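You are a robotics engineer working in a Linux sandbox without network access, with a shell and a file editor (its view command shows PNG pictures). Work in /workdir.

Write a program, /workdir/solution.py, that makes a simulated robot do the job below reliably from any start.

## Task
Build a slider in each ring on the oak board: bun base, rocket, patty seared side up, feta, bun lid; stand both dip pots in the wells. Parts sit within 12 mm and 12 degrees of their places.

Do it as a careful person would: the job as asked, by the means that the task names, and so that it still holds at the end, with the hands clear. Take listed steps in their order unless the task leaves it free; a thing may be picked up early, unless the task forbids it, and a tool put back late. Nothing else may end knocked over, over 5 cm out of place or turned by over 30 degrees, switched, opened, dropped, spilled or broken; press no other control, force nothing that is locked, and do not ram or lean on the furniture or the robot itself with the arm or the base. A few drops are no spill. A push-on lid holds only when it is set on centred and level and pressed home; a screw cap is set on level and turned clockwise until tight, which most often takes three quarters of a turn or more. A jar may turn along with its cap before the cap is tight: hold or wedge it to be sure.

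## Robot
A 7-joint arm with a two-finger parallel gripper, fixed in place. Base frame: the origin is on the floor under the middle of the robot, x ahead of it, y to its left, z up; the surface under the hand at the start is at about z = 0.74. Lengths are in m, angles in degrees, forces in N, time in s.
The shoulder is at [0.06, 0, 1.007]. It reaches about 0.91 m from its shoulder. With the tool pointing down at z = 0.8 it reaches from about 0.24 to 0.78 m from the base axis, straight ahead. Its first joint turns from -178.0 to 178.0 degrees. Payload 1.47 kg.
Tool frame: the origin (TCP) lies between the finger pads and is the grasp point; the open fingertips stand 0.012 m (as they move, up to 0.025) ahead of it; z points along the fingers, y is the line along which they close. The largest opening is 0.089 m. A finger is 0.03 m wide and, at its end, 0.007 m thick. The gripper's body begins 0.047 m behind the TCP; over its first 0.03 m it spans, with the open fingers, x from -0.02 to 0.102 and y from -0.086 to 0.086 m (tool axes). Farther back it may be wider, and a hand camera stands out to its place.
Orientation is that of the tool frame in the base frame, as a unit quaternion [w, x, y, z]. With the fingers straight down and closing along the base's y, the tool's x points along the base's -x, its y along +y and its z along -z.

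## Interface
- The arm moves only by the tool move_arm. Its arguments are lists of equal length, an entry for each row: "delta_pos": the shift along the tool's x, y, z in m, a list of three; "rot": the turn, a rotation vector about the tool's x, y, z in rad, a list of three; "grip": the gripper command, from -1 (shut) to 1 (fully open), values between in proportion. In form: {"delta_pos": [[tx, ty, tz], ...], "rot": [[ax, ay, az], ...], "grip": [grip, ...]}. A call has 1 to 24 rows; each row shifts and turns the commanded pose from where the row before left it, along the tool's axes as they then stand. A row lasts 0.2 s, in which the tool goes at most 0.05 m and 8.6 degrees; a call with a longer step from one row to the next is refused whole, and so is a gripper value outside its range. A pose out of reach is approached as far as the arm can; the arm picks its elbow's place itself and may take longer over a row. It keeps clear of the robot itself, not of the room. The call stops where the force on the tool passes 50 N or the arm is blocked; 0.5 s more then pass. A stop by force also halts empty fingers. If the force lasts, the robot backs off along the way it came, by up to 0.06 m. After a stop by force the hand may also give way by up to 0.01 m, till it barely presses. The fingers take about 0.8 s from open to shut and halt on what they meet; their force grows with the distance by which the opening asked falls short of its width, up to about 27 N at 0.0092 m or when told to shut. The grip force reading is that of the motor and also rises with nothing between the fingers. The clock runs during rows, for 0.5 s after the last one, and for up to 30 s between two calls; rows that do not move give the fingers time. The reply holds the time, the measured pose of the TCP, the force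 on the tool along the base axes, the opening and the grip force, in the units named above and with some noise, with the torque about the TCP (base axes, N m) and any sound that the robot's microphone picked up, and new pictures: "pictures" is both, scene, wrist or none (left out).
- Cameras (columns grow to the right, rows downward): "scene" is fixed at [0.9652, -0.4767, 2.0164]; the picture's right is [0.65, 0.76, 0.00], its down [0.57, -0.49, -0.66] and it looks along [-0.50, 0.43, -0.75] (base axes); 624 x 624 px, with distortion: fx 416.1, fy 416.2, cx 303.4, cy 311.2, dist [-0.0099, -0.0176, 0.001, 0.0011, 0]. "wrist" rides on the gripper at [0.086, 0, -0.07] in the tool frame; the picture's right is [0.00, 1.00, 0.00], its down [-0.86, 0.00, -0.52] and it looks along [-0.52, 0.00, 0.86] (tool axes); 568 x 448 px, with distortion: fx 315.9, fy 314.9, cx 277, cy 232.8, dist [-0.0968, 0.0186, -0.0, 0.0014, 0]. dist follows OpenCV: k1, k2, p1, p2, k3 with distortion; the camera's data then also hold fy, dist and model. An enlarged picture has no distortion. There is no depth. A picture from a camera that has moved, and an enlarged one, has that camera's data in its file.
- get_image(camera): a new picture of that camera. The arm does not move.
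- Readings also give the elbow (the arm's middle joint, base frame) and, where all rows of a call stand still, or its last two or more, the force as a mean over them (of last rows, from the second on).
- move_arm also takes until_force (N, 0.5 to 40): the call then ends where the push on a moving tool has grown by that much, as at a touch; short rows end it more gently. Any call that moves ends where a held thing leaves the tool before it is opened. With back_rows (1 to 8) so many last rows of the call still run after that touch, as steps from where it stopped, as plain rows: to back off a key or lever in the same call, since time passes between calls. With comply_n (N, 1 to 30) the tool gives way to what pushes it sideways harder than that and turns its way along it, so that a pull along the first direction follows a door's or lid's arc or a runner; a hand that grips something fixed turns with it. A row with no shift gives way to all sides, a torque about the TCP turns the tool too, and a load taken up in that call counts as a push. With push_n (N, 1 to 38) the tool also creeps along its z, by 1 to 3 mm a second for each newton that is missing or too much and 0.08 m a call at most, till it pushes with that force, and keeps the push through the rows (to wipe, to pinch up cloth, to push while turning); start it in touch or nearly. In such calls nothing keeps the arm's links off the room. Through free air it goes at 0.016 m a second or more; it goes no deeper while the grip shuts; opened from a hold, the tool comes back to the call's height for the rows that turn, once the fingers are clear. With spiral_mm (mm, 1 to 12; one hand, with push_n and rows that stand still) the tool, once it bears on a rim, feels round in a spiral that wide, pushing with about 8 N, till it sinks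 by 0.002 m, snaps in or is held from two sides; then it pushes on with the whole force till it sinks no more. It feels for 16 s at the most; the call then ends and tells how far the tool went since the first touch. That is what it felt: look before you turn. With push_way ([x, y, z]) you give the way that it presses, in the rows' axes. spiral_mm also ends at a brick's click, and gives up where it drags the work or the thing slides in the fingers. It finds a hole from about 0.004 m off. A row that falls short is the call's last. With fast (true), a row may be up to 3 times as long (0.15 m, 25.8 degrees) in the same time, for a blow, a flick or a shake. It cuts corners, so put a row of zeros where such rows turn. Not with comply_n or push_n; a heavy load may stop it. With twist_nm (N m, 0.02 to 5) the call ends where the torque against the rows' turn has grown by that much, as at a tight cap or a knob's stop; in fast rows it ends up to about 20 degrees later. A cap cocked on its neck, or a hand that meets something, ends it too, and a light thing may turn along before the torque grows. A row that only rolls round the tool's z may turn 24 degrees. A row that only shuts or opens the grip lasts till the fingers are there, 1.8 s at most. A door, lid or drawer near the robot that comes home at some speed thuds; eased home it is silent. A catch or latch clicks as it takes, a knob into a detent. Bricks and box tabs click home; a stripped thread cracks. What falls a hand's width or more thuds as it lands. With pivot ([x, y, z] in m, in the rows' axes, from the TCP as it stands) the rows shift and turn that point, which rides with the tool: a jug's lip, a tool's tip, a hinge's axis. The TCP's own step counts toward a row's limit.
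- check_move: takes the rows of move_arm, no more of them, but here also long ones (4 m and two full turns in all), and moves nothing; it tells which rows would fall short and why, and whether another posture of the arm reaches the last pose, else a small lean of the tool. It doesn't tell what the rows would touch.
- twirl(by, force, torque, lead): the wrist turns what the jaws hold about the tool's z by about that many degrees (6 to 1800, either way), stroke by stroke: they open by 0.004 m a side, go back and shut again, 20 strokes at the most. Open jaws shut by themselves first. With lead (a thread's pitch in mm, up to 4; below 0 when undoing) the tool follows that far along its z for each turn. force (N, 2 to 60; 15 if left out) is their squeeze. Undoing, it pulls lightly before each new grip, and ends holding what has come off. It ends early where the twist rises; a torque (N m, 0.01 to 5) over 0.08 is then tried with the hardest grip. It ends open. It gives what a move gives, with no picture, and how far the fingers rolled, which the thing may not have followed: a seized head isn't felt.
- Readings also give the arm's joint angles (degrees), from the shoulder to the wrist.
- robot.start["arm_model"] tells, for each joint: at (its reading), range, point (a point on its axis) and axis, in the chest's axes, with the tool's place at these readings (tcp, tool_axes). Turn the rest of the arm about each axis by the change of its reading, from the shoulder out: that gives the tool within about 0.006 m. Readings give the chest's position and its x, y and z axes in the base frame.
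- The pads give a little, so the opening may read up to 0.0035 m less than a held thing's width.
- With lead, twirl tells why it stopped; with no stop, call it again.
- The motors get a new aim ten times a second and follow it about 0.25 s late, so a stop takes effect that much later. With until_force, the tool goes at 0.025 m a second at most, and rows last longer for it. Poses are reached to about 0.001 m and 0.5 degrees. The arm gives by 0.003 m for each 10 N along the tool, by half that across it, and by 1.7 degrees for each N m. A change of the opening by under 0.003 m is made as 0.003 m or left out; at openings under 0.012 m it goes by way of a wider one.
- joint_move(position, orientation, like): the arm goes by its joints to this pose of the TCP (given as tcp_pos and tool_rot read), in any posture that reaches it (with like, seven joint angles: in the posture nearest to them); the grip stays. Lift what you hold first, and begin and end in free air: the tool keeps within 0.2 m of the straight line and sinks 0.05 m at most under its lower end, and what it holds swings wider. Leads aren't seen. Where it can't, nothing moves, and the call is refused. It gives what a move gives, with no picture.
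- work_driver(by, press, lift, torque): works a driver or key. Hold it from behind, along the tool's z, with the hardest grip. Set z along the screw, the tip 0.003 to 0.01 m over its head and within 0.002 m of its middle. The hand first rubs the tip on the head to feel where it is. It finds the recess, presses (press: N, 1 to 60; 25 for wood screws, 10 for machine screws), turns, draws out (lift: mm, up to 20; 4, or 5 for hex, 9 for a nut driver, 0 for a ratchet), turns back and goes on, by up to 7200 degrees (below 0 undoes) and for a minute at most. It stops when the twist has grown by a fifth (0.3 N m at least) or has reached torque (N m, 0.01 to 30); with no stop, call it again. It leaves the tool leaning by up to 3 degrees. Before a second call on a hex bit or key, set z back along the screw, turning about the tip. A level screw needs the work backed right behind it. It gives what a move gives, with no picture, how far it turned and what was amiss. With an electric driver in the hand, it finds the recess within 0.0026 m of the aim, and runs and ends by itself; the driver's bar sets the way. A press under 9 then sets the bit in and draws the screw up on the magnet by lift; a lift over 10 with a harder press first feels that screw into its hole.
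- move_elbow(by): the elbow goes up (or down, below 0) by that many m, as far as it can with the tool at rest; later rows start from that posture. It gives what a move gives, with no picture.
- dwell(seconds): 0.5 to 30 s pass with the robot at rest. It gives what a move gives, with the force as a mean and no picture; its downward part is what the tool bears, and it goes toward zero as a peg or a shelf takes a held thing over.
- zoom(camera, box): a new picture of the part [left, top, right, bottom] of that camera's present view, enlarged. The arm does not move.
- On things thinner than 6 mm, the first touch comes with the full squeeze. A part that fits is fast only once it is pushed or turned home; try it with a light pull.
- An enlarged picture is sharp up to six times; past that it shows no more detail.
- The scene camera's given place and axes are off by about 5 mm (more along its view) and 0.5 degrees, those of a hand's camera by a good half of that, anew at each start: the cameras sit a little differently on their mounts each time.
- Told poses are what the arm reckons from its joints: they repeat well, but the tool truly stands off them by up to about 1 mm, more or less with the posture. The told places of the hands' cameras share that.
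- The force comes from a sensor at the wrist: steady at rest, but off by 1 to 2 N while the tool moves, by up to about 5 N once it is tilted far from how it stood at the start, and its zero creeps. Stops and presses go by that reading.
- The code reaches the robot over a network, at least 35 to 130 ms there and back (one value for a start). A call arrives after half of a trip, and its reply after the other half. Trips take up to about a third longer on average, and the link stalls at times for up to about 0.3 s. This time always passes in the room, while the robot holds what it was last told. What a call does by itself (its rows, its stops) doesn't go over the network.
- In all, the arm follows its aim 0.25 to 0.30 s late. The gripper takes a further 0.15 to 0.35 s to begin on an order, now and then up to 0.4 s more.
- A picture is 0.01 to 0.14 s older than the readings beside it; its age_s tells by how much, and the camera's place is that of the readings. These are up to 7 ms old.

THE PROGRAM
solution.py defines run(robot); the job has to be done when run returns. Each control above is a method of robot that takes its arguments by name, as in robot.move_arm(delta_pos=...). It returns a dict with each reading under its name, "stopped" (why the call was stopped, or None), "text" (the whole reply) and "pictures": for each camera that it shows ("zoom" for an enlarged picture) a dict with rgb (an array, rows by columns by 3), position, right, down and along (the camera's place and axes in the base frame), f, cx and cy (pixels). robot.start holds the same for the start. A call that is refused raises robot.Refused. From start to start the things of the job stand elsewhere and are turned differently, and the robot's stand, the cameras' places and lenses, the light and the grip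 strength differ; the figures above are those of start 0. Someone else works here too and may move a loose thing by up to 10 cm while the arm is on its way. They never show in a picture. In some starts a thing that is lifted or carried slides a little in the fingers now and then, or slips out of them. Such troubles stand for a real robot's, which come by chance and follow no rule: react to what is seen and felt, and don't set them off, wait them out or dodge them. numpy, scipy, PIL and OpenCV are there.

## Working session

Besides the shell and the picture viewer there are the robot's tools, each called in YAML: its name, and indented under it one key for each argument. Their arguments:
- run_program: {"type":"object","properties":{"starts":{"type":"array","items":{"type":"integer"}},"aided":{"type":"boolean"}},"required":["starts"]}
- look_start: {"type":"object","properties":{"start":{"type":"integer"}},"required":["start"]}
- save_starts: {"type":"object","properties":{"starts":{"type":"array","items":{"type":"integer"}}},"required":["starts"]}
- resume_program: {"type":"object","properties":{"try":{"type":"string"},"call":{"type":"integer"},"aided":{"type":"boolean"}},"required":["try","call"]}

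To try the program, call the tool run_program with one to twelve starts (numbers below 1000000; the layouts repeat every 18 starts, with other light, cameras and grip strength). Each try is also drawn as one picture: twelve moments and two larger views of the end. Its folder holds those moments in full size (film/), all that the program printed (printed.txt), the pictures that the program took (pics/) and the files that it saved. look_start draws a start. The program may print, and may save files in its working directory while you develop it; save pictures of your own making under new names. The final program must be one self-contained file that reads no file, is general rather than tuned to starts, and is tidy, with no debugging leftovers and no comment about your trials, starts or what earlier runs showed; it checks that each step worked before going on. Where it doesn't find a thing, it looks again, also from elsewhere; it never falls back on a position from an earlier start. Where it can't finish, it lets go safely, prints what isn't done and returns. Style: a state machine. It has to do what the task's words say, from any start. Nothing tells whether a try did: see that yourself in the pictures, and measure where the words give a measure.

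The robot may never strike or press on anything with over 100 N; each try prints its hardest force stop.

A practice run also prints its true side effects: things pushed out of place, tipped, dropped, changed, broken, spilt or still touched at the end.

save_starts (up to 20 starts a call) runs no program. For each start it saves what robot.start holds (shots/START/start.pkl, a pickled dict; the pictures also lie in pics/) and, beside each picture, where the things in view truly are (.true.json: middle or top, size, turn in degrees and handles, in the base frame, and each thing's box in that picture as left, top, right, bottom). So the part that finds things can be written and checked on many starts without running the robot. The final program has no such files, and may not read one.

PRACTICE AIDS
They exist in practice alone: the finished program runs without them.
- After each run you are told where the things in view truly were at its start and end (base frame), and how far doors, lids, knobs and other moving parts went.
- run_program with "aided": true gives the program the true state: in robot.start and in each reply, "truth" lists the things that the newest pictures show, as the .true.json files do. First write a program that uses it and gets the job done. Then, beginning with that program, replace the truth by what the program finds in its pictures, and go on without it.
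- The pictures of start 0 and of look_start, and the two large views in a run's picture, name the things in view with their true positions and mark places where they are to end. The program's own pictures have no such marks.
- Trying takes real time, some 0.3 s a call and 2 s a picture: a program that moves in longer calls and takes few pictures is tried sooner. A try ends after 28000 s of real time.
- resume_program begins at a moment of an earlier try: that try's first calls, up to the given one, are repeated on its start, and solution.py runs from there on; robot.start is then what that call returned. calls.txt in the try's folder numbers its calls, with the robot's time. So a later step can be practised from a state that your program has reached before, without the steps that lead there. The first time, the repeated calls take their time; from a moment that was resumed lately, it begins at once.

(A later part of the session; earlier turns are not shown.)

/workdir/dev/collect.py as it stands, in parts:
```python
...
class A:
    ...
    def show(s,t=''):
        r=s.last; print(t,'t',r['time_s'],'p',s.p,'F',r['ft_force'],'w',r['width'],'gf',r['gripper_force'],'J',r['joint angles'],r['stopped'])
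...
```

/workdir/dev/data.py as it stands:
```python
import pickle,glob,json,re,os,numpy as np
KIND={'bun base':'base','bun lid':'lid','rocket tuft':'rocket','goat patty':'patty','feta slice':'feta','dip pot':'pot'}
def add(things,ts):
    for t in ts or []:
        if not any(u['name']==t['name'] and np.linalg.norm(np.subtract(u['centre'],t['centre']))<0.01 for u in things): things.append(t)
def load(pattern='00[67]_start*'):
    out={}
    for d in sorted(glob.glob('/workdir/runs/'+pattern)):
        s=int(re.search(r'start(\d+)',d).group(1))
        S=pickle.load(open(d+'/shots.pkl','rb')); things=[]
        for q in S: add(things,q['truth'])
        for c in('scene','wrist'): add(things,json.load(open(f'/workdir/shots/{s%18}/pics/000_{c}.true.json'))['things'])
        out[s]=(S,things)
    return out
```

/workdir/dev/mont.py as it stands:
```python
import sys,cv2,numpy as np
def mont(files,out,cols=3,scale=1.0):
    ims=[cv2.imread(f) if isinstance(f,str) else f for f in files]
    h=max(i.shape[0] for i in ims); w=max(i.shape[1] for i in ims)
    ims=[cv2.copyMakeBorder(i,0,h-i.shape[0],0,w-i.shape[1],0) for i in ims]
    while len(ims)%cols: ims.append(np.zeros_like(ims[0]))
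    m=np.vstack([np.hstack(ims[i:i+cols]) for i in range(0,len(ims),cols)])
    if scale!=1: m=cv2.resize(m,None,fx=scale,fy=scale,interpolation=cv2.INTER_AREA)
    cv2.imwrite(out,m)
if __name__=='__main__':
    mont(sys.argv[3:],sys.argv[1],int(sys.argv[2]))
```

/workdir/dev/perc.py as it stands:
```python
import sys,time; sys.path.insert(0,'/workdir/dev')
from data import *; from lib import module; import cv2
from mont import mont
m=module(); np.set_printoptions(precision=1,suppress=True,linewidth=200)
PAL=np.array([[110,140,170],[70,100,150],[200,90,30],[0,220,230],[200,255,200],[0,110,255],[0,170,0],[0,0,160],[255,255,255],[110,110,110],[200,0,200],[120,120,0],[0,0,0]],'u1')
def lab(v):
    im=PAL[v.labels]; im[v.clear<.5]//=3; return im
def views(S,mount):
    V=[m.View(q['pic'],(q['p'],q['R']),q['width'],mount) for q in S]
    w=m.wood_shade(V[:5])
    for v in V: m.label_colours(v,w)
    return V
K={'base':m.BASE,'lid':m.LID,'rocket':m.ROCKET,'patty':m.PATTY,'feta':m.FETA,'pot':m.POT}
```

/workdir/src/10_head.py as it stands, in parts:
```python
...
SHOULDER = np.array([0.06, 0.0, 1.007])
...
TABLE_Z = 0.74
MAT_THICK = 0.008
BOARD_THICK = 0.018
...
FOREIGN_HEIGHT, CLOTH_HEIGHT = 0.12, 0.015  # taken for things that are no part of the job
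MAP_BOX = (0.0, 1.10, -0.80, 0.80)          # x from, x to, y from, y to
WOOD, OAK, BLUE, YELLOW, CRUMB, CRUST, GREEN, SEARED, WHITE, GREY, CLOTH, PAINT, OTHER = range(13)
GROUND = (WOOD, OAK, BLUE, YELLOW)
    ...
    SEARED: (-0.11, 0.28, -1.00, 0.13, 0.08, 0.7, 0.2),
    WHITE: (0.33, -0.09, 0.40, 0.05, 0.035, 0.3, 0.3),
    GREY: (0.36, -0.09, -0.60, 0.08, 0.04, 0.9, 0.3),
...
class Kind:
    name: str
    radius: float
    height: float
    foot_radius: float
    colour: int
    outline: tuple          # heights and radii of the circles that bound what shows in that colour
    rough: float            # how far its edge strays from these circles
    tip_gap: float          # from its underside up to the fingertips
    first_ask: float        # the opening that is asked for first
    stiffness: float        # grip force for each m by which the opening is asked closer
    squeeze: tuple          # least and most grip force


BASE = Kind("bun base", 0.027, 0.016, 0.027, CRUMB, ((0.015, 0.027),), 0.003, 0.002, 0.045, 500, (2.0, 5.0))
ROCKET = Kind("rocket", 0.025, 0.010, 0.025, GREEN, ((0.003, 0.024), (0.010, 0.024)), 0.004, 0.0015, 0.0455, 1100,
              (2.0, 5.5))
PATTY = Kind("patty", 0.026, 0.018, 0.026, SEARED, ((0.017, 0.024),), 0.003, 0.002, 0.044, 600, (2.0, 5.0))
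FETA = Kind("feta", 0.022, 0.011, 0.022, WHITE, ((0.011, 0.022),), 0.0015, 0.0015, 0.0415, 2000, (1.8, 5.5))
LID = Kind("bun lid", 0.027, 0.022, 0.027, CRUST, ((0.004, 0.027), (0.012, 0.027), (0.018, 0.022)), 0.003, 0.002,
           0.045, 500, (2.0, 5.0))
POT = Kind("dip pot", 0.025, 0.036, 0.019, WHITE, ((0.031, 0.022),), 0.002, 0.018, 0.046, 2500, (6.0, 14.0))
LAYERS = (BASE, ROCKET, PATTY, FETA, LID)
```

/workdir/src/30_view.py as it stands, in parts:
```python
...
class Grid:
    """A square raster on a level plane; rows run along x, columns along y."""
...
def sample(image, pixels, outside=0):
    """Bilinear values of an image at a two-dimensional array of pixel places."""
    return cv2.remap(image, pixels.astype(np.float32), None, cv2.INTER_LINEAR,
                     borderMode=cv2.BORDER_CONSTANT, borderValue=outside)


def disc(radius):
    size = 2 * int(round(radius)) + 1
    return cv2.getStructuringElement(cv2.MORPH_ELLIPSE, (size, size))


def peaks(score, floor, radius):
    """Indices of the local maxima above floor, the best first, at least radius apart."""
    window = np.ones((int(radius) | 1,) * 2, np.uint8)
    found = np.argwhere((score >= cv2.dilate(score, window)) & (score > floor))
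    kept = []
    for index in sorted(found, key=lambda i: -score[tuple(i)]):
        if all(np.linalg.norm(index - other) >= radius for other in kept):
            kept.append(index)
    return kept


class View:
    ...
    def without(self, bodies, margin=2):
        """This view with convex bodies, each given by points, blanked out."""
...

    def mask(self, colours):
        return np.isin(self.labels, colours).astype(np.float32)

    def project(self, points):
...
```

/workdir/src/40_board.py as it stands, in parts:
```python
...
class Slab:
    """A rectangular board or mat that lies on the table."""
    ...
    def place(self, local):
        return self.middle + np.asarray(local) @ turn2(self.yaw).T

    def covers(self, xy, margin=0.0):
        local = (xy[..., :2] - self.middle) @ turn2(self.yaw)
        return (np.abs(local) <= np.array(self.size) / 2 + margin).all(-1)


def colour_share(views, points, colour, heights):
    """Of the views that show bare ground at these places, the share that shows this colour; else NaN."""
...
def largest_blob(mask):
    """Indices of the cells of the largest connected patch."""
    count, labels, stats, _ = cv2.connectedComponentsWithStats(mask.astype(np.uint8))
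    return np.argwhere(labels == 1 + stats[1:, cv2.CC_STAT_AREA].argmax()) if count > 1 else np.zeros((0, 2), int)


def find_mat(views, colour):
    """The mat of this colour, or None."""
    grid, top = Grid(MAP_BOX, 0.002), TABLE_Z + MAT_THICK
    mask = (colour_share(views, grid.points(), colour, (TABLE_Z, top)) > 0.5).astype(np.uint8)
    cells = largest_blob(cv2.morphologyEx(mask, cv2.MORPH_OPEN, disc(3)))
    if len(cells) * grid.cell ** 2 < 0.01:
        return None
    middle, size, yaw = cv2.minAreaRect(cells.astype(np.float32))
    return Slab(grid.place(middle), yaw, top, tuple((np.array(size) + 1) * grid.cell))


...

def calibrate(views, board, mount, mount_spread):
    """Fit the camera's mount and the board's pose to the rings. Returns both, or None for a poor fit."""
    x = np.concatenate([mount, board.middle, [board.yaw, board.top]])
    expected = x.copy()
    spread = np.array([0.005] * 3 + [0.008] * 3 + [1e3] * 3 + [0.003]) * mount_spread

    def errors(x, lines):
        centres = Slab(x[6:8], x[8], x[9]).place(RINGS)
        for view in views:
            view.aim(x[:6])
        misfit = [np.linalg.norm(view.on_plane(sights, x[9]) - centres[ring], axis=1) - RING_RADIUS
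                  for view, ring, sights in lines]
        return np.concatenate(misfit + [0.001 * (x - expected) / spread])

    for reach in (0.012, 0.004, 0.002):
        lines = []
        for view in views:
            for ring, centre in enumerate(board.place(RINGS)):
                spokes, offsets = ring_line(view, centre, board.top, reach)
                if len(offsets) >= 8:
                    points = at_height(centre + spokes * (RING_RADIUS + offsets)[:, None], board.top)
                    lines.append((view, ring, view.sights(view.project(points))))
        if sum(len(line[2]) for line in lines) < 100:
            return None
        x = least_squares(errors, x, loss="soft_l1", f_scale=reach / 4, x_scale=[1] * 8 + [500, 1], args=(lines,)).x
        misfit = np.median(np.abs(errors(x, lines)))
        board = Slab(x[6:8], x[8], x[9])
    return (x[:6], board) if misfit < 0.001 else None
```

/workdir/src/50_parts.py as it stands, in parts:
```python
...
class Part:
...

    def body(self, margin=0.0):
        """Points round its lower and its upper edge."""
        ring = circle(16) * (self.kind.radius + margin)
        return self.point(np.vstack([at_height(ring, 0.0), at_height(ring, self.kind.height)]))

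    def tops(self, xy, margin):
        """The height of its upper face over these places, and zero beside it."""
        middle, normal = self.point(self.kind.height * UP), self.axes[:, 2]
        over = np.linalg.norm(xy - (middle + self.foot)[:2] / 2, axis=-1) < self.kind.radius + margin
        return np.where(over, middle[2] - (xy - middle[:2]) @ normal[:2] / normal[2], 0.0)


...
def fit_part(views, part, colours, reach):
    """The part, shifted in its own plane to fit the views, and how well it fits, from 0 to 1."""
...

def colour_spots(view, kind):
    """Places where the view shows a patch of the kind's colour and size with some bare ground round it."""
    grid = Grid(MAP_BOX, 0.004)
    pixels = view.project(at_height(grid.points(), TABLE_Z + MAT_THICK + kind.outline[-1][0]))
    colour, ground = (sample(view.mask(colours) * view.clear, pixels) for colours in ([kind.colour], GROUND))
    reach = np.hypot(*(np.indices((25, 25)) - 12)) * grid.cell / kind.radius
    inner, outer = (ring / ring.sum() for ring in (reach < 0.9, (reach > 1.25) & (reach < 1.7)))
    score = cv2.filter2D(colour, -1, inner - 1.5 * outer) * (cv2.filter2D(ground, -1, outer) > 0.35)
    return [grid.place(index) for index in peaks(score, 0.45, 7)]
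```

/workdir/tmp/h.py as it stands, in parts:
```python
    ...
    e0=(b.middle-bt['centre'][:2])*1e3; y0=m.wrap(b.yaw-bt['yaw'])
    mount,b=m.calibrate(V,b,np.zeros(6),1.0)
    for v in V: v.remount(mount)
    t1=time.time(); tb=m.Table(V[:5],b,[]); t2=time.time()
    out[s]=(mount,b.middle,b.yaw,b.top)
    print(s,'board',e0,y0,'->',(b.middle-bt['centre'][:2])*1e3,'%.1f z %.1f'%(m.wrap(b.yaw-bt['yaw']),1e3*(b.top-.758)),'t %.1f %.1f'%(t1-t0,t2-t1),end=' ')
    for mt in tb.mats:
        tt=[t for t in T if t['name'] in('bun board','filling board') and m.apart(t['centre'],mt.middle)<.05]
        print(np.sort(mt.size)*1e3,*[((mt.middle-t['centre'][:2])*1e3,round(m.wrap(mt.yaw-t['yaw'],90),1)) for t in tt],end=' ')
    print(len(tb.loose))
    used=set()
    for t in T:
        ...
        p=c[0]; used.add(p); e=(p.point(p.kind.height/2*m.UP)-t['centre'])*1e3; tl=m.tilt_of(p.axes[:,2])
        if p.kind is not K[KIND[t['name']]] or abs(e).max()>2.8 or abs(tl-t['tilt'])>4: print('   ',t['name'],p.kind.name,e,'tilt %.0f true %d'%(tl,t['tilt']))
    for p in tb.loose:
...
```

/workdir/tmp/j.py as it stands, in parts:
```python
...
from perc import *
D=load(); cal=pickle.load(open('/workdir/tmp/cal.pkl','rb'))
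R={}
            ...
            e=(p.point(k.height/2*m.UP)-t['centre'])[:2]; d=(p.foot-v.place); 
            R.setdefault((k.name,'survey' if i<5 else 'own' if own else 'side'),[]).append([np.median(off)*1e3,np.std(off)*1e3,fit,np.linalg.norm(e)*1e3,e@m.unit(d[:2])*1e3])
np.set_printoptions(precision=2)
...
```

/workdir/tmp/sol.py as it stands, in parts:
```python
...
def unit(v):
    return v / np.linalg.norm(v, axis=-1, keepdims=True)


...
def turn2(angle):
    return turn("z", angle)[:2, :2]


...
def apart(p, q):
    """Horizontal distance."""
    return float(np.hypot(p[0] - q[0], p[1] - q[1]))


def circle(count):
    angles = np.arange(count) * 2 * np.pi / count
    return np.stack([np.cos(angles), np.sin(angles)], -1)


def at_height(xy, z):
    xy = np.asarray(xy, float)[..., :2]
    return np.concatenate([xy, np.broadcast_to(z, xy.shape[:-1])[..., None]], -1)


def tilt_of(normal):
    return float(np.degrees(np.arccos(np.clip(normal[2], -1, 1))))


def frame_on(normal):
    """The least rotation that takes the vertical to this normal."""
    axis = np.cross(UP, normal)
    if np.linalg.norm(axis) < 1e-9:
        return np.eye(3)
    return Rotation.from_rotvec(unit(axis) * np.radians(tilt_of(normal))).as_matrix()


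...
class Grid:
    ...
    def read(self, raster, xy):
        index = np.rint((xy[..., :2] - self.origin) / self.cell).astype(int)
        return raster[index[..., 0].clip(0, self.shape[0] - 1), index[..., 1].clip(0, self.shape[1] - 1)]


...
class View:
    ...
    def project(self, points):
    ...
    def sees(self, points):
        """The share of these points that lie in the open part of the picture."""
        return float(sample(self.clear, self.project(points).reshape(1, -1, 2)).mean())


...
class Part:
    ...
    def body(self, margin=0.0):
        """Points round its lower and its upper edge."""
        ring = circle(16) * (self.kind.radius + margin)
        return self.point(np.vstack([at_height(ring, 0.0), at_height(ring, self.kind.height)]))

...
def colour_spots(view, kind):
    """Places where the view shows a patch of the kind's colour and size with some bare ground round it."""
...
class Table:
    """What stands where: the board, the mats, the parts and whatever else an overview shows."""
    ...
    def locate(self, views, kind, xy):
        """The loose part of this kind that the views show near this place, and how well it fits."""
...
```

```bash
cd /workdir && python3 - <<'E'
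p='/workdir/src/10_head.py'; s=open(p).read()
s=s.replace("((0.015, 0.027),)","((0.011, 0.0268), (0.014, 0.0268))").replace("((0.003, 0.024), (0.010, 0.024))","((0.001, 0.0225), (0.006, 0.0225))")
s=s.replace("((0.017, 0.024),)","((0.013, 0.023), (0.016, 0.023))").replace("((0.011, 0.022),)","((0.006, 0.0217), (0.010, 0.0217))")
s=s.replace("((0.004, 0.027), (0.012, 0.027), (0.018, 0.022))","((0.007, 0.026), (0.013, 0.026), (0.019, 0.021))").replace("((0.031, 0.022),)","((0.030, 0.0217),)")
open(p,'w').write(s)
p='/workdir/tmp/j.py'; s=open(p).read()
s=s.replace("            R.setdefault","""            if own and np.linalg.norm(e)>.0035 or i<5 and np.linalg.norm(e)>.007 or fit<.4:
                print(s,i,k.name,t['centre'],'tilt',t['tilt'],'%.0f'%m.tilt_of(p.axes[:,2]),e*1e3,'fit %.2f'%fit,[u['centre'] for u in S[i]['truth'] if u['name']==t['name'] and m.apart(u['centre'],t['centre'])<.03])
                u,w=v.project(p.foot).astype(int); a=cv2.copyMakeBorder(np.hstack([v.rgb[...,::-1]]),60,60,60,60,0)[w:w+120,u:u+120]; b=cv2.copyMakeBorder(lab(v),60,60,60,60,0)[w:w+120,u:u+120]
                a=cv2.resize(np.hstack([a,b]),None,fx=1.6,fy=1.6); cv2.putText(a,f'{s} {i} {k.name}',(3,14),0,.5,(255,255,255)); ims.append(a)
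            R.setdefault""").replace("R={}","R={}; ims=[]")+"mont(ims[:25],'/workdir/tmp/m1.png',5)\n"
open(p,'w').write(s)
E
python3 tmp/j.py | cut -c1-170
```

```text
16 25 bun base [0.36, 0.415, 0.748] tilt 0 0 [-4.2 -2.9] fit 0.63 [[0.36, 0.415, 0.748]]
16 0 bun lid [0.539, 0.385, 0.758] tilt 18 12 [-1.7  6.9] fit 0.62 [[0.539, 0.385, 0.758]]
17 17 rocket [0.758, -0.05, 0.745] tilt 0 0 [ 3.6 -0.7] fit 0.71 [[0.758, -0.05, 0.745]]
3 15 rocket [0.395, -0.209, 0.753] tilt 0 0 [-4.3  0.3] fit 0.69 [[0.395, -0.209, 0.753]]
19 4 dip pot [0.587, 0.359, 0.758] tilt 0 15 [-7.1  1. ] fit 0.61 []
22 Counter({'feta': 3, 'patty': 3, 'bun base': 3, 'bun lid': 3, 'rocket': 3, 'dip pot': 1})
23 18 dip pot [0.583, 0.325, 0.766] tilt 0 0 [ 1.3 -2.5] fit 0.38 []
25 16 rocket [0.608, -0.399, 0.753] tilt 0 0 [-3.2  2. ] fit 0.69 [[0.608, -0.399, 0.753]]
26 Counter({'patty': 3, 'feta': 3, 'bun lid': 3, 'bun base': 3, 'rocket': 3, 'dip pot': 1})
29 25 bun base [0.325, 0.488, 0.748] tilt 0 0 [-2.   3.5] fit 0.87 [[0.325, 0.488, 0.748]]
29 23 bun base [0.421, 0.508, 0.748] tilt 0 0 [-2.6  3.7] fit 0.88 [[0.421, 0.508, 0.748]]
29 14 rocket [0.296, -0.114, 0.745] tilt 0 0 [5.8 4.4] fit 0.71 [[0.296, -0.114, 0.745]]
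29 10 feta [0.271, -0.245, 0.745] tilt 0 0 [2.  3.1] fit 0.97 [[0.271, -0.245, 0.745]]
29 24 bun lid [0.316, 0.372, 0.759] tilt 0 0 [-2.5  3.2] fit 0.91 [[0.316, 0.372, 0.759]]
31 15 rocket [0.378, -0.285, 0.753] tilt 0 0 [-0.5 -4. ] fit 0.72 [[0.378, -0.285, 0.753]]
33 4 dip pot [0.579, 0.38, 0.763] tilt 19 0 [ 6.1 -1.5] fit 0.38 [[0.579, 0.38, 0.763]]
33 24 dip pot [0.579, 0.38, 0.763] tilt 19 13 [ 2.3 -1.6] fit 0.39 [[0.579, 0.38, 0.763]]
('bun base', 'own')    45 grow [-0.5  -0.    0.83] sd 1.5 fit [0.63 0.84 0.88] err [1.4  3.85 5.13] away 0.2
('bun base', 'side')   103 grow [-0.67  0.17  0.98] sd 1.5 fit [0.46 0.78 0.88] err [1.67 4.34 7.98] away -0.7
('bun base', 'survey') 88 grow [-1.83 -0.    1.17] sd 1.5 fit [0.72 0.76 0.83] err [1.63 3.43 4.28] away -0.3
('bun lid', 'own')     44 grow [0.17 0.5  1.78] sd 1.4 fit [0.74 0.78 0.89] err [1.28 3.01 4.09] away 0.7
('bun lid', 'side')    80 grow [-0.33  0.17  1.83] sd 1.4 fit [0.74 0.77 0.89] err [1.43 2.6  4.68] away 0.3
('bun lid', 'survey')  87 grow [-1.95 -1.17  1.17] sd 1.3 fit [0.62 0.78 0.85] err [1.27 2.88 7.13] away 0.0
('dip pot', 'own')     23 grow [-0.8   0.17  1.83] sd 1.4 fit [0.68 0.68 0.82] err [1.46 2.33 3.1 ] away 0.2
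('dip pot', 'side')    46 grow [-2.75 -0.17  0.5 ] sd 0.6 fit [0.38 0.41 0.94] err [1.51 5.63 7.37] away -0.4
('dip pot', 'survey')  80 grow [-1.17 -0.17  1.17] sd 0.6 fit [0.38 0.69 0.93] err [1.52 3.52 7.14] away -0.3
('feta', 'own')        45 grow [-0.1   0.17  0.83] sd 0.3 fit [0.77 0.82 0.96] err [1.28 2.84 3.7 ] away 0.6
('feta', 'side')       118 grow [-0.55 -0.17  0.5 ] sd 0.4 fit [0.67 0.85 0.94] err [1.67 3.05 6.26] away -0.8
('feta', 'survey')     108 grow [-1.17 -0.5   1.05] sd 0.5 fit [0.48 0.69 0.87] err [1.67 2.72 3.96] away -0.4
('patty', 'own')       45 grow [0.2  0.5  0.83] sd 1.3 fit [0.86 0.89 0.91] err [1.48 2.7  3.23] away 0.1
('patty', 'side')      91 grow [-0.5   0.17  0.83] sd 1.4 fit [0.81 0.84 0.91] err [1.54 3.29 5.8 ] away -0.6
('patty', 'survey')    103 grow [-1.33 -0.5   0.17] sd 1.0 fit [0.71 0.86 0.94] err [1.57 3.14 3.56] away -0.7
('rocket', 'own')      44 grow [-0.83 -0.17  0.5 ] sd 3.4 fit [0.68 0.69 0.71] err [2.27 3.96 7.22] away 0.4
('rocket', 'side')     72 grow [-1.65 -0.5   0.41] sd 3.3 fit [0.67 0.69 0.72] err [2.74 4.43 6.93] away -1.5
('rocket', 'survey')   105 grow [-3.3  -1.5  -0.17] sd 3.1 fit [0.62 0.64 0.74] err [2.05 3.85 5.74] away -0.2
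```

View /workdir/tmp/m1.png

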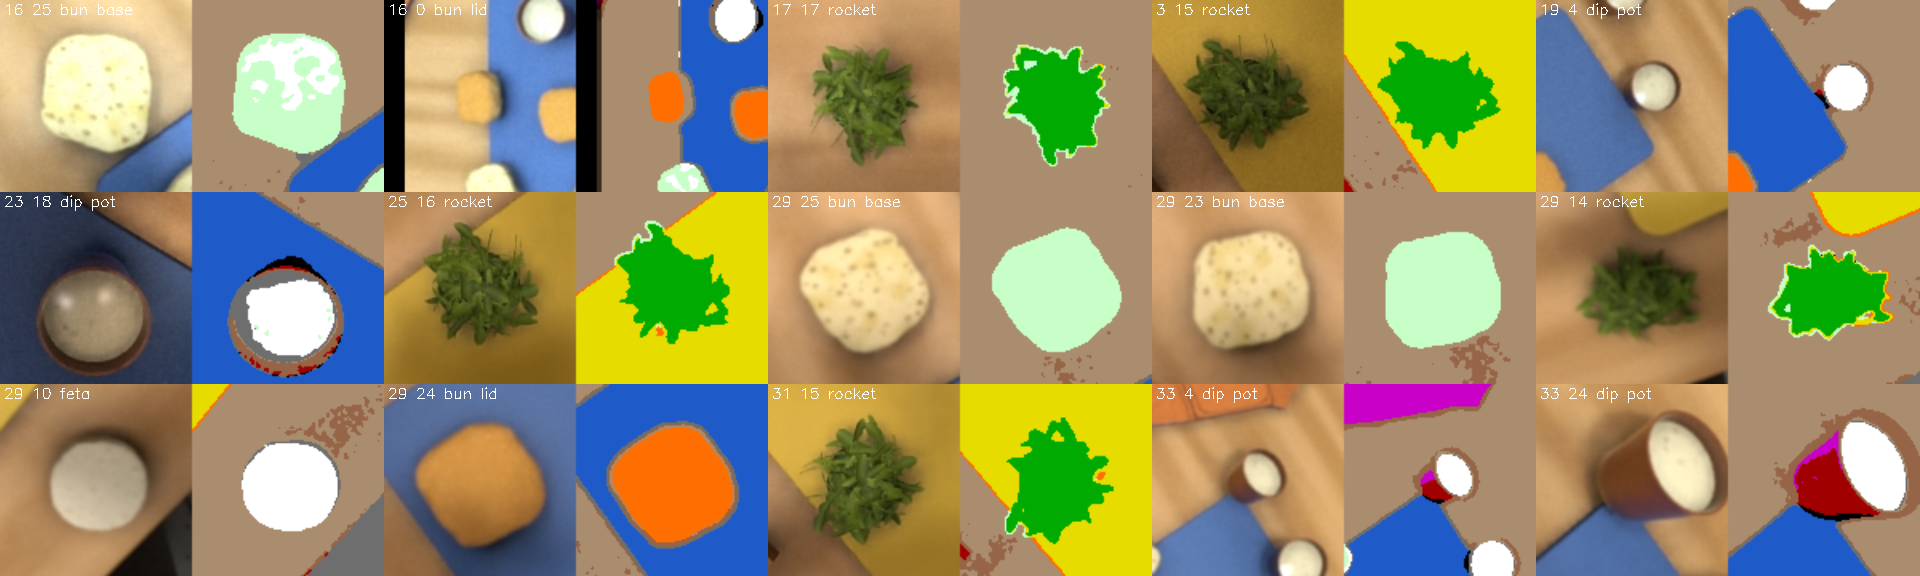

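```bash
cd /workdir && cat > tmp/k.py <<'E'
import sys; sys.path.insert(0,'/workdir/dev')
from perc import *
D=load(); cal=pickle.load(open('/workdir/tmp/cal.pkl','rb')); ims=[]
for s,kind,xy in ((22,m.POT,None),(26,m.POT,(.635,.193)),(32,m.FETA,None),(27,m.POT,None)):
    S,T=D[s]; V=views(S[:9],cal[s][0]); tb=m.Table(V,m.Slab(*cal[s][1:]),[])
    print(s,[p.foot*1e3 for p in tb.loose if p.kind is kind],[t['centre'] for t in T if K.get(KIND.get(t['name'])) is kind])
    tried=[]
    for v in V:
        for q in m.colour_spots(v,kind):
            if all(m.apart(q,o)>.02 for o in tried):
                tried.append(q); p,f=tb.locate(V,kind,q)
                if f<.6 and f>.15 and m.apart(q,(0,0))>.3 and (q[1]>0)==(kind is m.POT):
                    print('  ',q*1e3,'%.2f'%f,'tilt %.0f'%m.tilt_of(p.axes[:,2]),[(i,round(tb.locate([u],kind,q)[1],2)) for i,u in enumerate(V) if u.sees(p.body())>.3])
                    for u in V:
                        if u.sees(p.body())>.3:
                            x,w=u.project(p.foot).astype(int).clip(0,[567,447]); a,b=(cv2.copyMakeBorder(z,60,60,60,60,0)[w:w+120,x:x+120] for z in (np.ascontiguousarray(u.rgb[...,::-1]),lab(u)))
                            a=cv2.resize(np.hstack([a,b]),None,fx=1.3,fy=1.3); cv2.putText(a,f'{s} {V.index(u)}',(3,14),0,.5,(255,255,255)); ims.append(a)
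mont(ims[:30],'/workdir/tmp/m1.png',6)
E
python3 tmp/k.py | cut -c1-220
```

```text
22 [array([674.5, 255.7, 748. ])] []
   [736. 164.] 0.34 tilt 0 [(0, 0.55), (1, 0.04), (3, 0.44), (4, 0.63)]
   [916. 260.] 0.42 tilt 0 [(0, 0.45), (3, 0.28)]
   [364. 624.] 0.24 tilt 0 [(3, 0.0), (4, 0.48)]
26 [array([647.9, 318.9, 740. ])] [[0.649, 0.318, 0.758], [0.635, 0.193, 0.762]]
   [636. 192.] 0.43 tilt 0 [(0, 0.93), (1, 0.67), (3, 0.93), (4, 0.48), (6, 0.58), (8, 0.68)]
   [832. 308.] 0.19 tilt 0 [(0, 0.25), (3, 0.3), (4, 0.0)]
32 [array([ 653.7, -386.8,  748. ]), array([ 464.1, -392.2,  748. ]), array([ 332.7, -408.3,  740. ])] [[0.333, -0.409, 0.745], [0.464, -0.393, 0.753], [0.656, -0.389, 0.753]]
27 [array([672. , 269.9, 748. ]), array([764.1, 205.7, 740. ])] [[0.671, 0.269, 0.766], [0.763, 0.205, 0.758]]
   [916. 256.] 0.16 tilt 0 [(0, 0.27), (3, 0.13)]
   [364. 624.] 0.17 tilt 0 [(3, 0.0), (4, 0.34)]
```

View /workdir/tmp/m1.png

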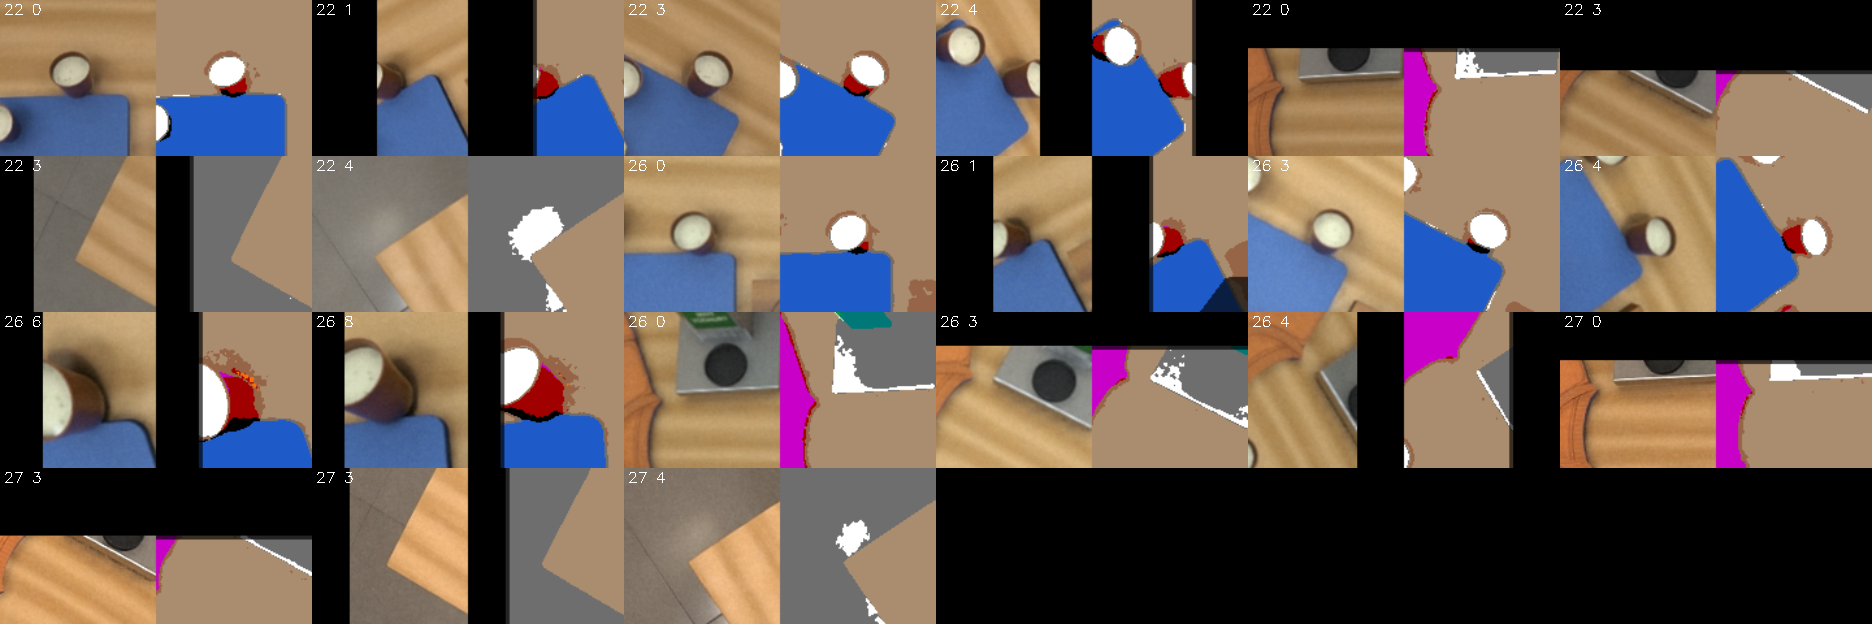

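```bash
cd /workdir && cat > tmp/l.py <<'E'
import sys; sys.path.insert(0,'/workdir/dev')
from perc import *
D=load(); cal=pickle.load(open('/workdir/tmp/cal.pkl','rb')); o=[]
for s,(S,T) in D.items():
    V=views(S[:9],cal[s][0]); mats=[m.find_mat(V,c) for c in (m.BLUE,m.YELLOW)]
    for t in T:
        if t['name'] not in KIND: continue
        k=K[KIND[t['name']]]
        for mt in mats:
            l=np.abs((np.array(t['centre'][:2])-mt.middle)@m.turn2(mt.yaw))-np.array(mt.size)/2
            d=np.linalg.norm(np.maximum(l,0))+min(l.max(),0)
            if -.006<d<k.radius+.003:
                a=np.radians(t['tilt']); df=d-k.height/2*np.sin(a)
                o.append((k.name,round(d*1e3,1),t['tilt'],round((.008/np.sin(a)-df/np.cos(a))*1e3,1) if a>.05 else None,'corner' if l.min()>-.01 else '',t['centre'][2]))
for x in sorted(o,key=lambda x:x[:2]): print(*x,end=' | ')
E
python3 tmp/l.py
```

```text
bun base 1.0 19 26.3  0.755 | bun base 4.0 18 24.3  0.755 | bun base 9.0 14 25.8  0.753 | bun base 10.0 15 22.7  0.754 | bun base 11.0 14 23.7  0.753 | bun base 14.9 13 22.2 corner 0.753 | bun base 25.5 0 None  0.748 | bun base 26.8 0 None  0.748 | bun lid -5.0 0 None  0.759 | bun lid -5.0 0 None  0.759 | bun lid 4.0 18 25.3  0.758 | bun lid 8.0 16 23.9  0.757 | bun lid 24.0 10 23.6  0.755 | dip pot -2.0 0 None  0.766 | dip pot 12.0 19 18.1 corner 0.763 | dip pot 16.0 0 None  0.758 | dip pot 16.0 15 19.2  0.762 | dip pot 27.0 0 None  0.758 | feta 1.9 21 22.4  0.753 | feta 2.3 21 22.0  0.753 | feta 14.9 14 19.1  0.75 | feta 15.0 13 21.4  0.75 | feta 16.0 13 20.4  0.75 | feta 24.0 0 None  0.745 | patty 5.0 15 28.1  0.754 | patty 10.0 14 25.0  0.754 | patty 12.0 13 25.3  0.754 | patty 14.0 13 23.3  0.754 | patty 16.0 12 24.0  0.753 | patty 18.0 12 22.0  0.753 | patty 27.0 0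 None  0.749 | rocket -6.0 0 None  0.753 | rocket -2.6 0 None  0.753 | rocket 3.0 18 24.4  0.752 | rocket 5.6 16 24.6 corner 0.751 | rocket 16.5 10 30.2 corner 0.749 | rocket 19.0 10 27.7  0.749 | 
```

```bash
cd /workdir && python3 - <<'E'
p='/workdir/src/10_head.py'; s=open(p).read()
s=s.replace('0.027, 0.016, 0.027,','0.027, 0.016, 0.024,').replace('0.026, 0.018, 0.026,','0.026, 0.018, 0.024,').replace('0.022, 0.011, 0.022,','0.022, 0.011, 0.021,').replace('0.027, 0.022, 0.027,','0.027, 0.022, 0.024,').replace('0.036, 0.019,','0.036, 0.0185,')
s=s.replace("WHITE: (0.33, -0.09, 0.40, 0.05, 0.035, 0.3, 0.3)","WHITE: (0.33, -0.09, 0.40, 0.05, 0.035, 0.4, 0.3)")
s=s.replace("    colour: int\n","    colours: tuple          # its own colour, then what glare or shade make of it\n")
s=s.replace(", CRUMB, ((",", (CRUMB, WHITE), ((").replace(", GREEN, ((",", (GREEN, PAINT), ((").replace(", SEARED, ((",", (SEARED,), ((").replace(", WHITE, ((",", (WHITE, CRUMB), ((").replace(", CRUST, ((",", (CRUST,), ((")
open(p,'w').write(s)
p='/workdir/src/50_parts.py'; s=open(p).read()
s=s.replace("([kind.colour], GROUND)","(kind.colours[:1], GROUND)")
s=s.replace("def colour_spots(view, kind):","def colour_spots(view, kind, level):").replace("TABLE_Z + MAT_THICK + kind.outline","level + MAT_THICK + kind.outline")
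open(p,'w').write(s)
p='/workdir/src/40_board.py'; s=open(p).read()
s=s.replace("def find_mat(views, colour):","def find_mat(views, colour, level):").replace("0.002), TABLE_Z + MAT_THICK","0.002), level + MAT_THICK").replace("(TABLE_Z, top)","(level, top)")
s=s.replace('''def calibrate(views, board, mount, mount_spread):
    """Fit the camera's mount and the board's pose to the rings. Returns both, or None for a poor fit."""
    x = np.concatenate([mount, board.middle, [board.yaw, board.top]])
    expected = x.copy()
    spread = np.array([0.005] * 3 + [0.008] * 3 + [1e3] * 3 + [0.003]) * mount_spread
''','''def calibrate(views, board, mount, mount_doubt, top_doubt):
    """Fit the camera's mount and the board's pose to the rings. Returns both, or None for a poor fit."""
    x = np.concatenate([mount, board.middle, [board.yaw, board.top]])
    expected = x.copy()
    spread = np.array([mount_doubt] * 3 + [2 * mount_doubt] * 3 + [1e3] * 3 + [top_doubt])
''')
open(p,'w').write(s)
E
cat > src/55_table.py <<'E'


# ---------------------------------------------------------------------------------------- the table

class Table:
    """What stands where: the board, the mats, the parts and whatever else an overview shows."""

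    def __init__(self, views, board, seats):
        self.board, self.seats = board, seats
        self.level = board.top - BOARD_THICK
        self.mats = [mat for mat in (find_mat(views, colour, self.level) for colour in (BLUE, YELLOW)) if mat]
        self.loose = self.find_parts(views)
        self.grid = Grid(MAP_BOX, 0.004)
        self.surface, self.foreign = self.map_rest(views)

    def placed(self):
        return [part for seat in self.seats for part in seat.parts]

    def map_rest(self, views):
        """Rasters of the table's extent and of the tops of the foreign things on it."""
        points = self.grid.points()
        pixels = [view.project(at_height(points, self.level)) for view in views]
        ground, cloth = (np.max([sample(view.mask(colours) * view.clear, p) for view, p in zip(views, pixels)], 0) > 0.5
                         for colours in (GROUND, (CLOTH,)))
        hull = cv2.convexHull(largest_blob(opened(ground, 3))[:, ::-1].astype(np.int32))
        surface = cv2.fillConvexPoly(np.zeros(self.grid.shape, np.uint8), hull, 1)
        known = ground | (self.heights(points, self.loose + self.placed(), 0.015) > self.level)
        other = cv2.erode(surface, disc(2)) * ~known
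        tall, low = (cv2.dilate(opened(mask, 3), disc(3)) for mask in (other * ~cloth, other))
        return surface > 0, self.level + np.maximum(FOREIGN_HEIGHT * tall, CLOTH_HEIGHT * low)

    def heights(self, xy, parts, margin=0.0):
        """The height of the table, the slabs and these parts, all widened by margin, at these places."""
        xy = xy[..., :2]
        z = np.full(xy.shape[:-1], self.level)
        for slab in self.mats + [self.board]:
            z = np.where(slab.covers(xy, margin), np.maximum(z, slab.top), z)
        for part in parts:
            z = np.maximum(z, part.tops(xy, margin))
        return z

    def rest(self, kind, xy, margin=0.0):
        """The pose in which a part comes to rest with its middle over this place."""
        offsets = np.vstack([circle(24) * r for r in np.linspace(0.001, kind.foot_radius, 16)])
        z = self.heights(xy + offsets, self.placed(), margin)
        slope, level = np.zeros(2), z.max()
        if z.min() < level:
            *slope, level = linprog([0, 0, 1], -at_height(offsets, 1.0), -z, bounds=(None, None)).x
        return Part(kind, at_height(xy, level), frame_on(unit(np.append(np.negative(slope), 1.0))))

    def locate(self, views, kind, xy):
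        """The loose part of this kind that the views show near this place, and how well it fits.

        Near an edge it may lie flat or tilted: of the poses that would be at rest, the best fit counts."""
        part, fit = fit_part(views, Part(kind, at_height(xy, self.heights(xy, self.placed()))), kind.colours, 0.016)
        if fit < 0.1:
            return part, fit
        guesses, options = [], []
        for margin in (0.0, -0.1 * kind.height, 0.15 * kind.height, 0.3 * kind.height):
            guess = self.rest(kind, part.foot[:2], margin)
            if all(abs(guess.tilt() - other.tilt()) > 3 for other in guesses):
                guesses.append(guess)
                fitted, fit = fit_part(views, guess, kind.colours, 0.016)
                steady = self.rest(kind, fitted.foot[:2])
                options.append((fit * (1.0 if abs(steady.tilt() - fitted.tilt()) < 6 else 0.85), fit, fitted))
        _, fit, part = max(options, key=lambda option: option[0])
        return part, fit

    def find_parts(self, views):
        """The loose parts within the arm's range that the views show."""
        views = [view.without([part.body(0.002) for part in self.placed()]) for view in views]
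        found = []
        for kind in LAYERS + (POT,):
            tried = []
            for xy in (xy for view in views for xy in colour_spots(view, kind, self.level)):
                if apart(xy, SHOULDER) < 0.9 and all(apart(xy, other) > 0.015 for other in tried):
                    tried.append(xy)
                    found.append(self.locate(views, kind, xy))
        parts = []
        for part, fit in sorted(found, key=lambda entry: -entry[1]):
            if fit > 0.45 and all(apart(part.foot, other.foot) > 0.025 for other in parts):
                parts.append(part)
        return parts
E
python3 - <<'E'
p='/workdir/src/50_parts.py'; s=open(p).read()
s=s.replace('''    def body(self''','''    def tilt(self):
        return tilt_of(self.axes[:, 2])

    def body(self''')
open(p,'w').write(s)
p='/workdir/src/30_view.py'; s=open(p).read()
s=s.replace('''def peaks(''','''def opened(mask, radius):
    """The mask without its specks and thin lines."""
    return cv2.morphologyEx(mask.astype(np.uint8), cv2.MORPH_OPEN, disc(radius))


def peaks(''')
s=s.replace('''    def mask(self, colours):
        return np.isin(self.labels, colours).astype(np.float32)
''','''    def mask(self, colours):
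        return np.isin(np.arange(OTHER + 1), colours).astype(np.float32)[self.labels]
''')
open(p,'w').write(s)
p='/workdir/src/40_board.py'; s=open(p).read()
s=s.replace('''    mask = (colour_share(views, grid.points(), colour, (level, top)) > 0.5).astype(np.uint8)
    cells = largest_blob(cv2.morphologyEx(mask, cv2.MORPH_OPEN, disc(3)))
''','''    cells = largest_blob(opened(colour_share(views, grid.points(), colour, (level, top)) > 0.5, 3))
''')
open(p,'w').write(s)
p='/workdir/tmp/h.py'; s=open(p).read()
s=s.replace("np.zeros(6),1.0)","np.zeros(6),0.005,0.00002)").replace("m.Table(V[:5]","m.Table(V").replace("abs(e).max()>2.8","abs(e).max()>3.2")
a=s.index("    for mt in tb.mats"); b=s.index("    print(len(tb.loose))"); s=s[:a]+s[b:]
s=s.replace("    used=set()","    used=set(); ims.append(np.dstack([tb.surface*80,(tb.foreign-.74)*2000,(tb.heights(tb.grid.points(),tb.loose)-.74)*6000]).clip(0,255).astype('u1')[::-1,::-1])").replace("out={}","out={}; ims=[]")+"mont(ims,'/workdir/tmp/m1.png',5)\n"
open(p,'w').write(s)
E
python3 tmp/h.py
```

```text
16 board [-4. -3.] 0.0 -> [-1.6 -0.1] -0.4 z -0.0 t 1.2 3.5 14
   MISSED feta slice [0.459, -0.409, 0.753]
   MISSED feta slice [0.593, -0.357, 0.753]
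   MISSED feta slice [0.506, -0.327, 0.753]
17 board [2. 1.] 0.0 -> [1.4 0.7] 0.3 z -0.0 t 1.1 3.5 14
   MISSED feta slice [0.466, -0.297, 0.753]
   MISSED feta slice [0.552, -0.297, 0.753]
   MISSED feta slice [0.621, -0.292, 0.753]
3 board [3. 2.] 1.0 -> [-0.2  0.1] 0.4 z -0.0 t 1.1 3.7 16
   MISSED feta slice [0.402, -0.397, 0.753]
19 board [ 0. -2.] 0.0 -> [-1.1  0.3] -0.1 z 0.0 t 1.1 3.5 16
    feta slice dip pot [ 6.7  3.8 13. ] tilt 0 true 0
   MISSED feta slice [0.488, -0.297, 0.753]
    dip pot dip pot [-5.5 -0.9  5.9] tilt 13 true 0
20 board [0. 5.] 1.0 -> [-0.3  1. ] -0.0 z -0.0 t 1.1 3.7 15
    rocket tuft rocket [-1.4  3.3 -0. ] tilt 0 true 0
   MISSED feta slice [0.552, -0.347, 0.753]
   MISSED feta slice [0.669, -0.324, 0.753]
22 board [-1.  2.] 0.0 -> [-0.3 -0.2] 0.0 z 0.0 t 1.1 3.6 14
   MISSED feta slice [0.427, -0.475, 0.753]
   MISSED feta slice [0.552, -0.497, 0.753]
   MISSED feta slice [0.638, -0.497, 0.753]
   EXTRA dip pot [674.5 255.7 748. ]
   EXTRA dip pot [730.  164.8 746.6]
23 board [ 3. -4.] 0.0 -> [-0.5 -0.8] -0.0 z -0.0 t 1.1 3.5 15
    rocket tuft rocket [-0.4 -4.4 -0. ] tilt 0 true 0
   MISSED feta slice [0.366, -0.347, 0.753]
   MISSED feta slice [0.452, -0.347, 0.753]
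25 board [1. 3.] 0.0 -> [-0.7  0.7] 0.3 z -0.0 t 1.2 3.5 16
   MISSED feta slice [0.502, -0.497, 0.753]
    feta slice feta [-3.5  1.8  0.8] tilt 12 true 13
26 board [2. 3.] 0.0 -> [-0.2  0. ] 0.1 z 0.0 t 1.1 3.7 14
   MISSED feta slice [0.358, -0.455, 0.753]
   MISSED feta slice [0.444, -0.455, 0.753]
   MISSED feta slice [0.568, -0.452, 0.753]
27 board [-1. -0.] -1.0 -> [1.6 0.8] 0.0 z -0.0 t 1.1 3.9 18
   EXTRA dip pot [930.5 263.2 740. ]
29 board [ 1. -1.] 0.0 -> [0.3 1.8] 0.0 z -0.0 t 1.1 3.6 16
    bun base bun base [-0.7  3.8 -0. ] tilt 0 true 0
    bun base bun base [-1.6  3.6 -0. ] tilt 0 true 0
    rocket tuft rocket [-0.3  4.6 -0. ] tilt 0 true 0
    feta slice dip pot [ 3.4 -1.4 13. ] tilt 0 true 0
   MISSED feta slice [0.538, -0.347, 0.753]
    bun lid bun lid [-2.5  3.2 -0. ] tilt 0 true 0
    dip pot dip pot [-0.2  3.3 -0. ] tilt 0 true 0
30 board [ 0. -0.] -1.0 -> [-1.2  0.5] -0.3 z 0.0 t 1.2 3.7 16
   MISSED feta slice [0.316, -0.447, 0.753]
31 board [ 4. -1.] -1.0 -> [ 1.4 -1.1] -0.3 z -0.0 t 1.2 3.8 17
    rocket tuft rocket [-0.2 -3.8 -0. ] tilt 0 true 0
    rocket tuft rocket [-1.4 -3.5 -0. ] tilt 0 true 0
    feta slice feta [ 0.7 -0.6  0.5] tilt 0 true 21
   MISSED feta slice [0.497, -0.481, 0.753]
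   EXTRA dip pot [ 266.7 -373.   740. ]
32 board [2. 5.] 0.0 -> [-0.1  1.4] -0.3 z 0.0 t 1.1 3.5 16
   MISSED feta slice [0.464, -0.393, 0.753]
33 board [ 2. -0.] 1.0 -> [-0.7 -0.5] 0.2 z 0.0 t 1.1 3.8 14
   MISSED feta slice [0.413, -0.294, 0.753]
   MISSED feta slice [0.415, -0.396, 0.753]
   MISSED feta slice [0.526, -0.351, 0.753]
    dip pot dip pot [-0.3 -1.4  3.7] tilt 18 true 19
```

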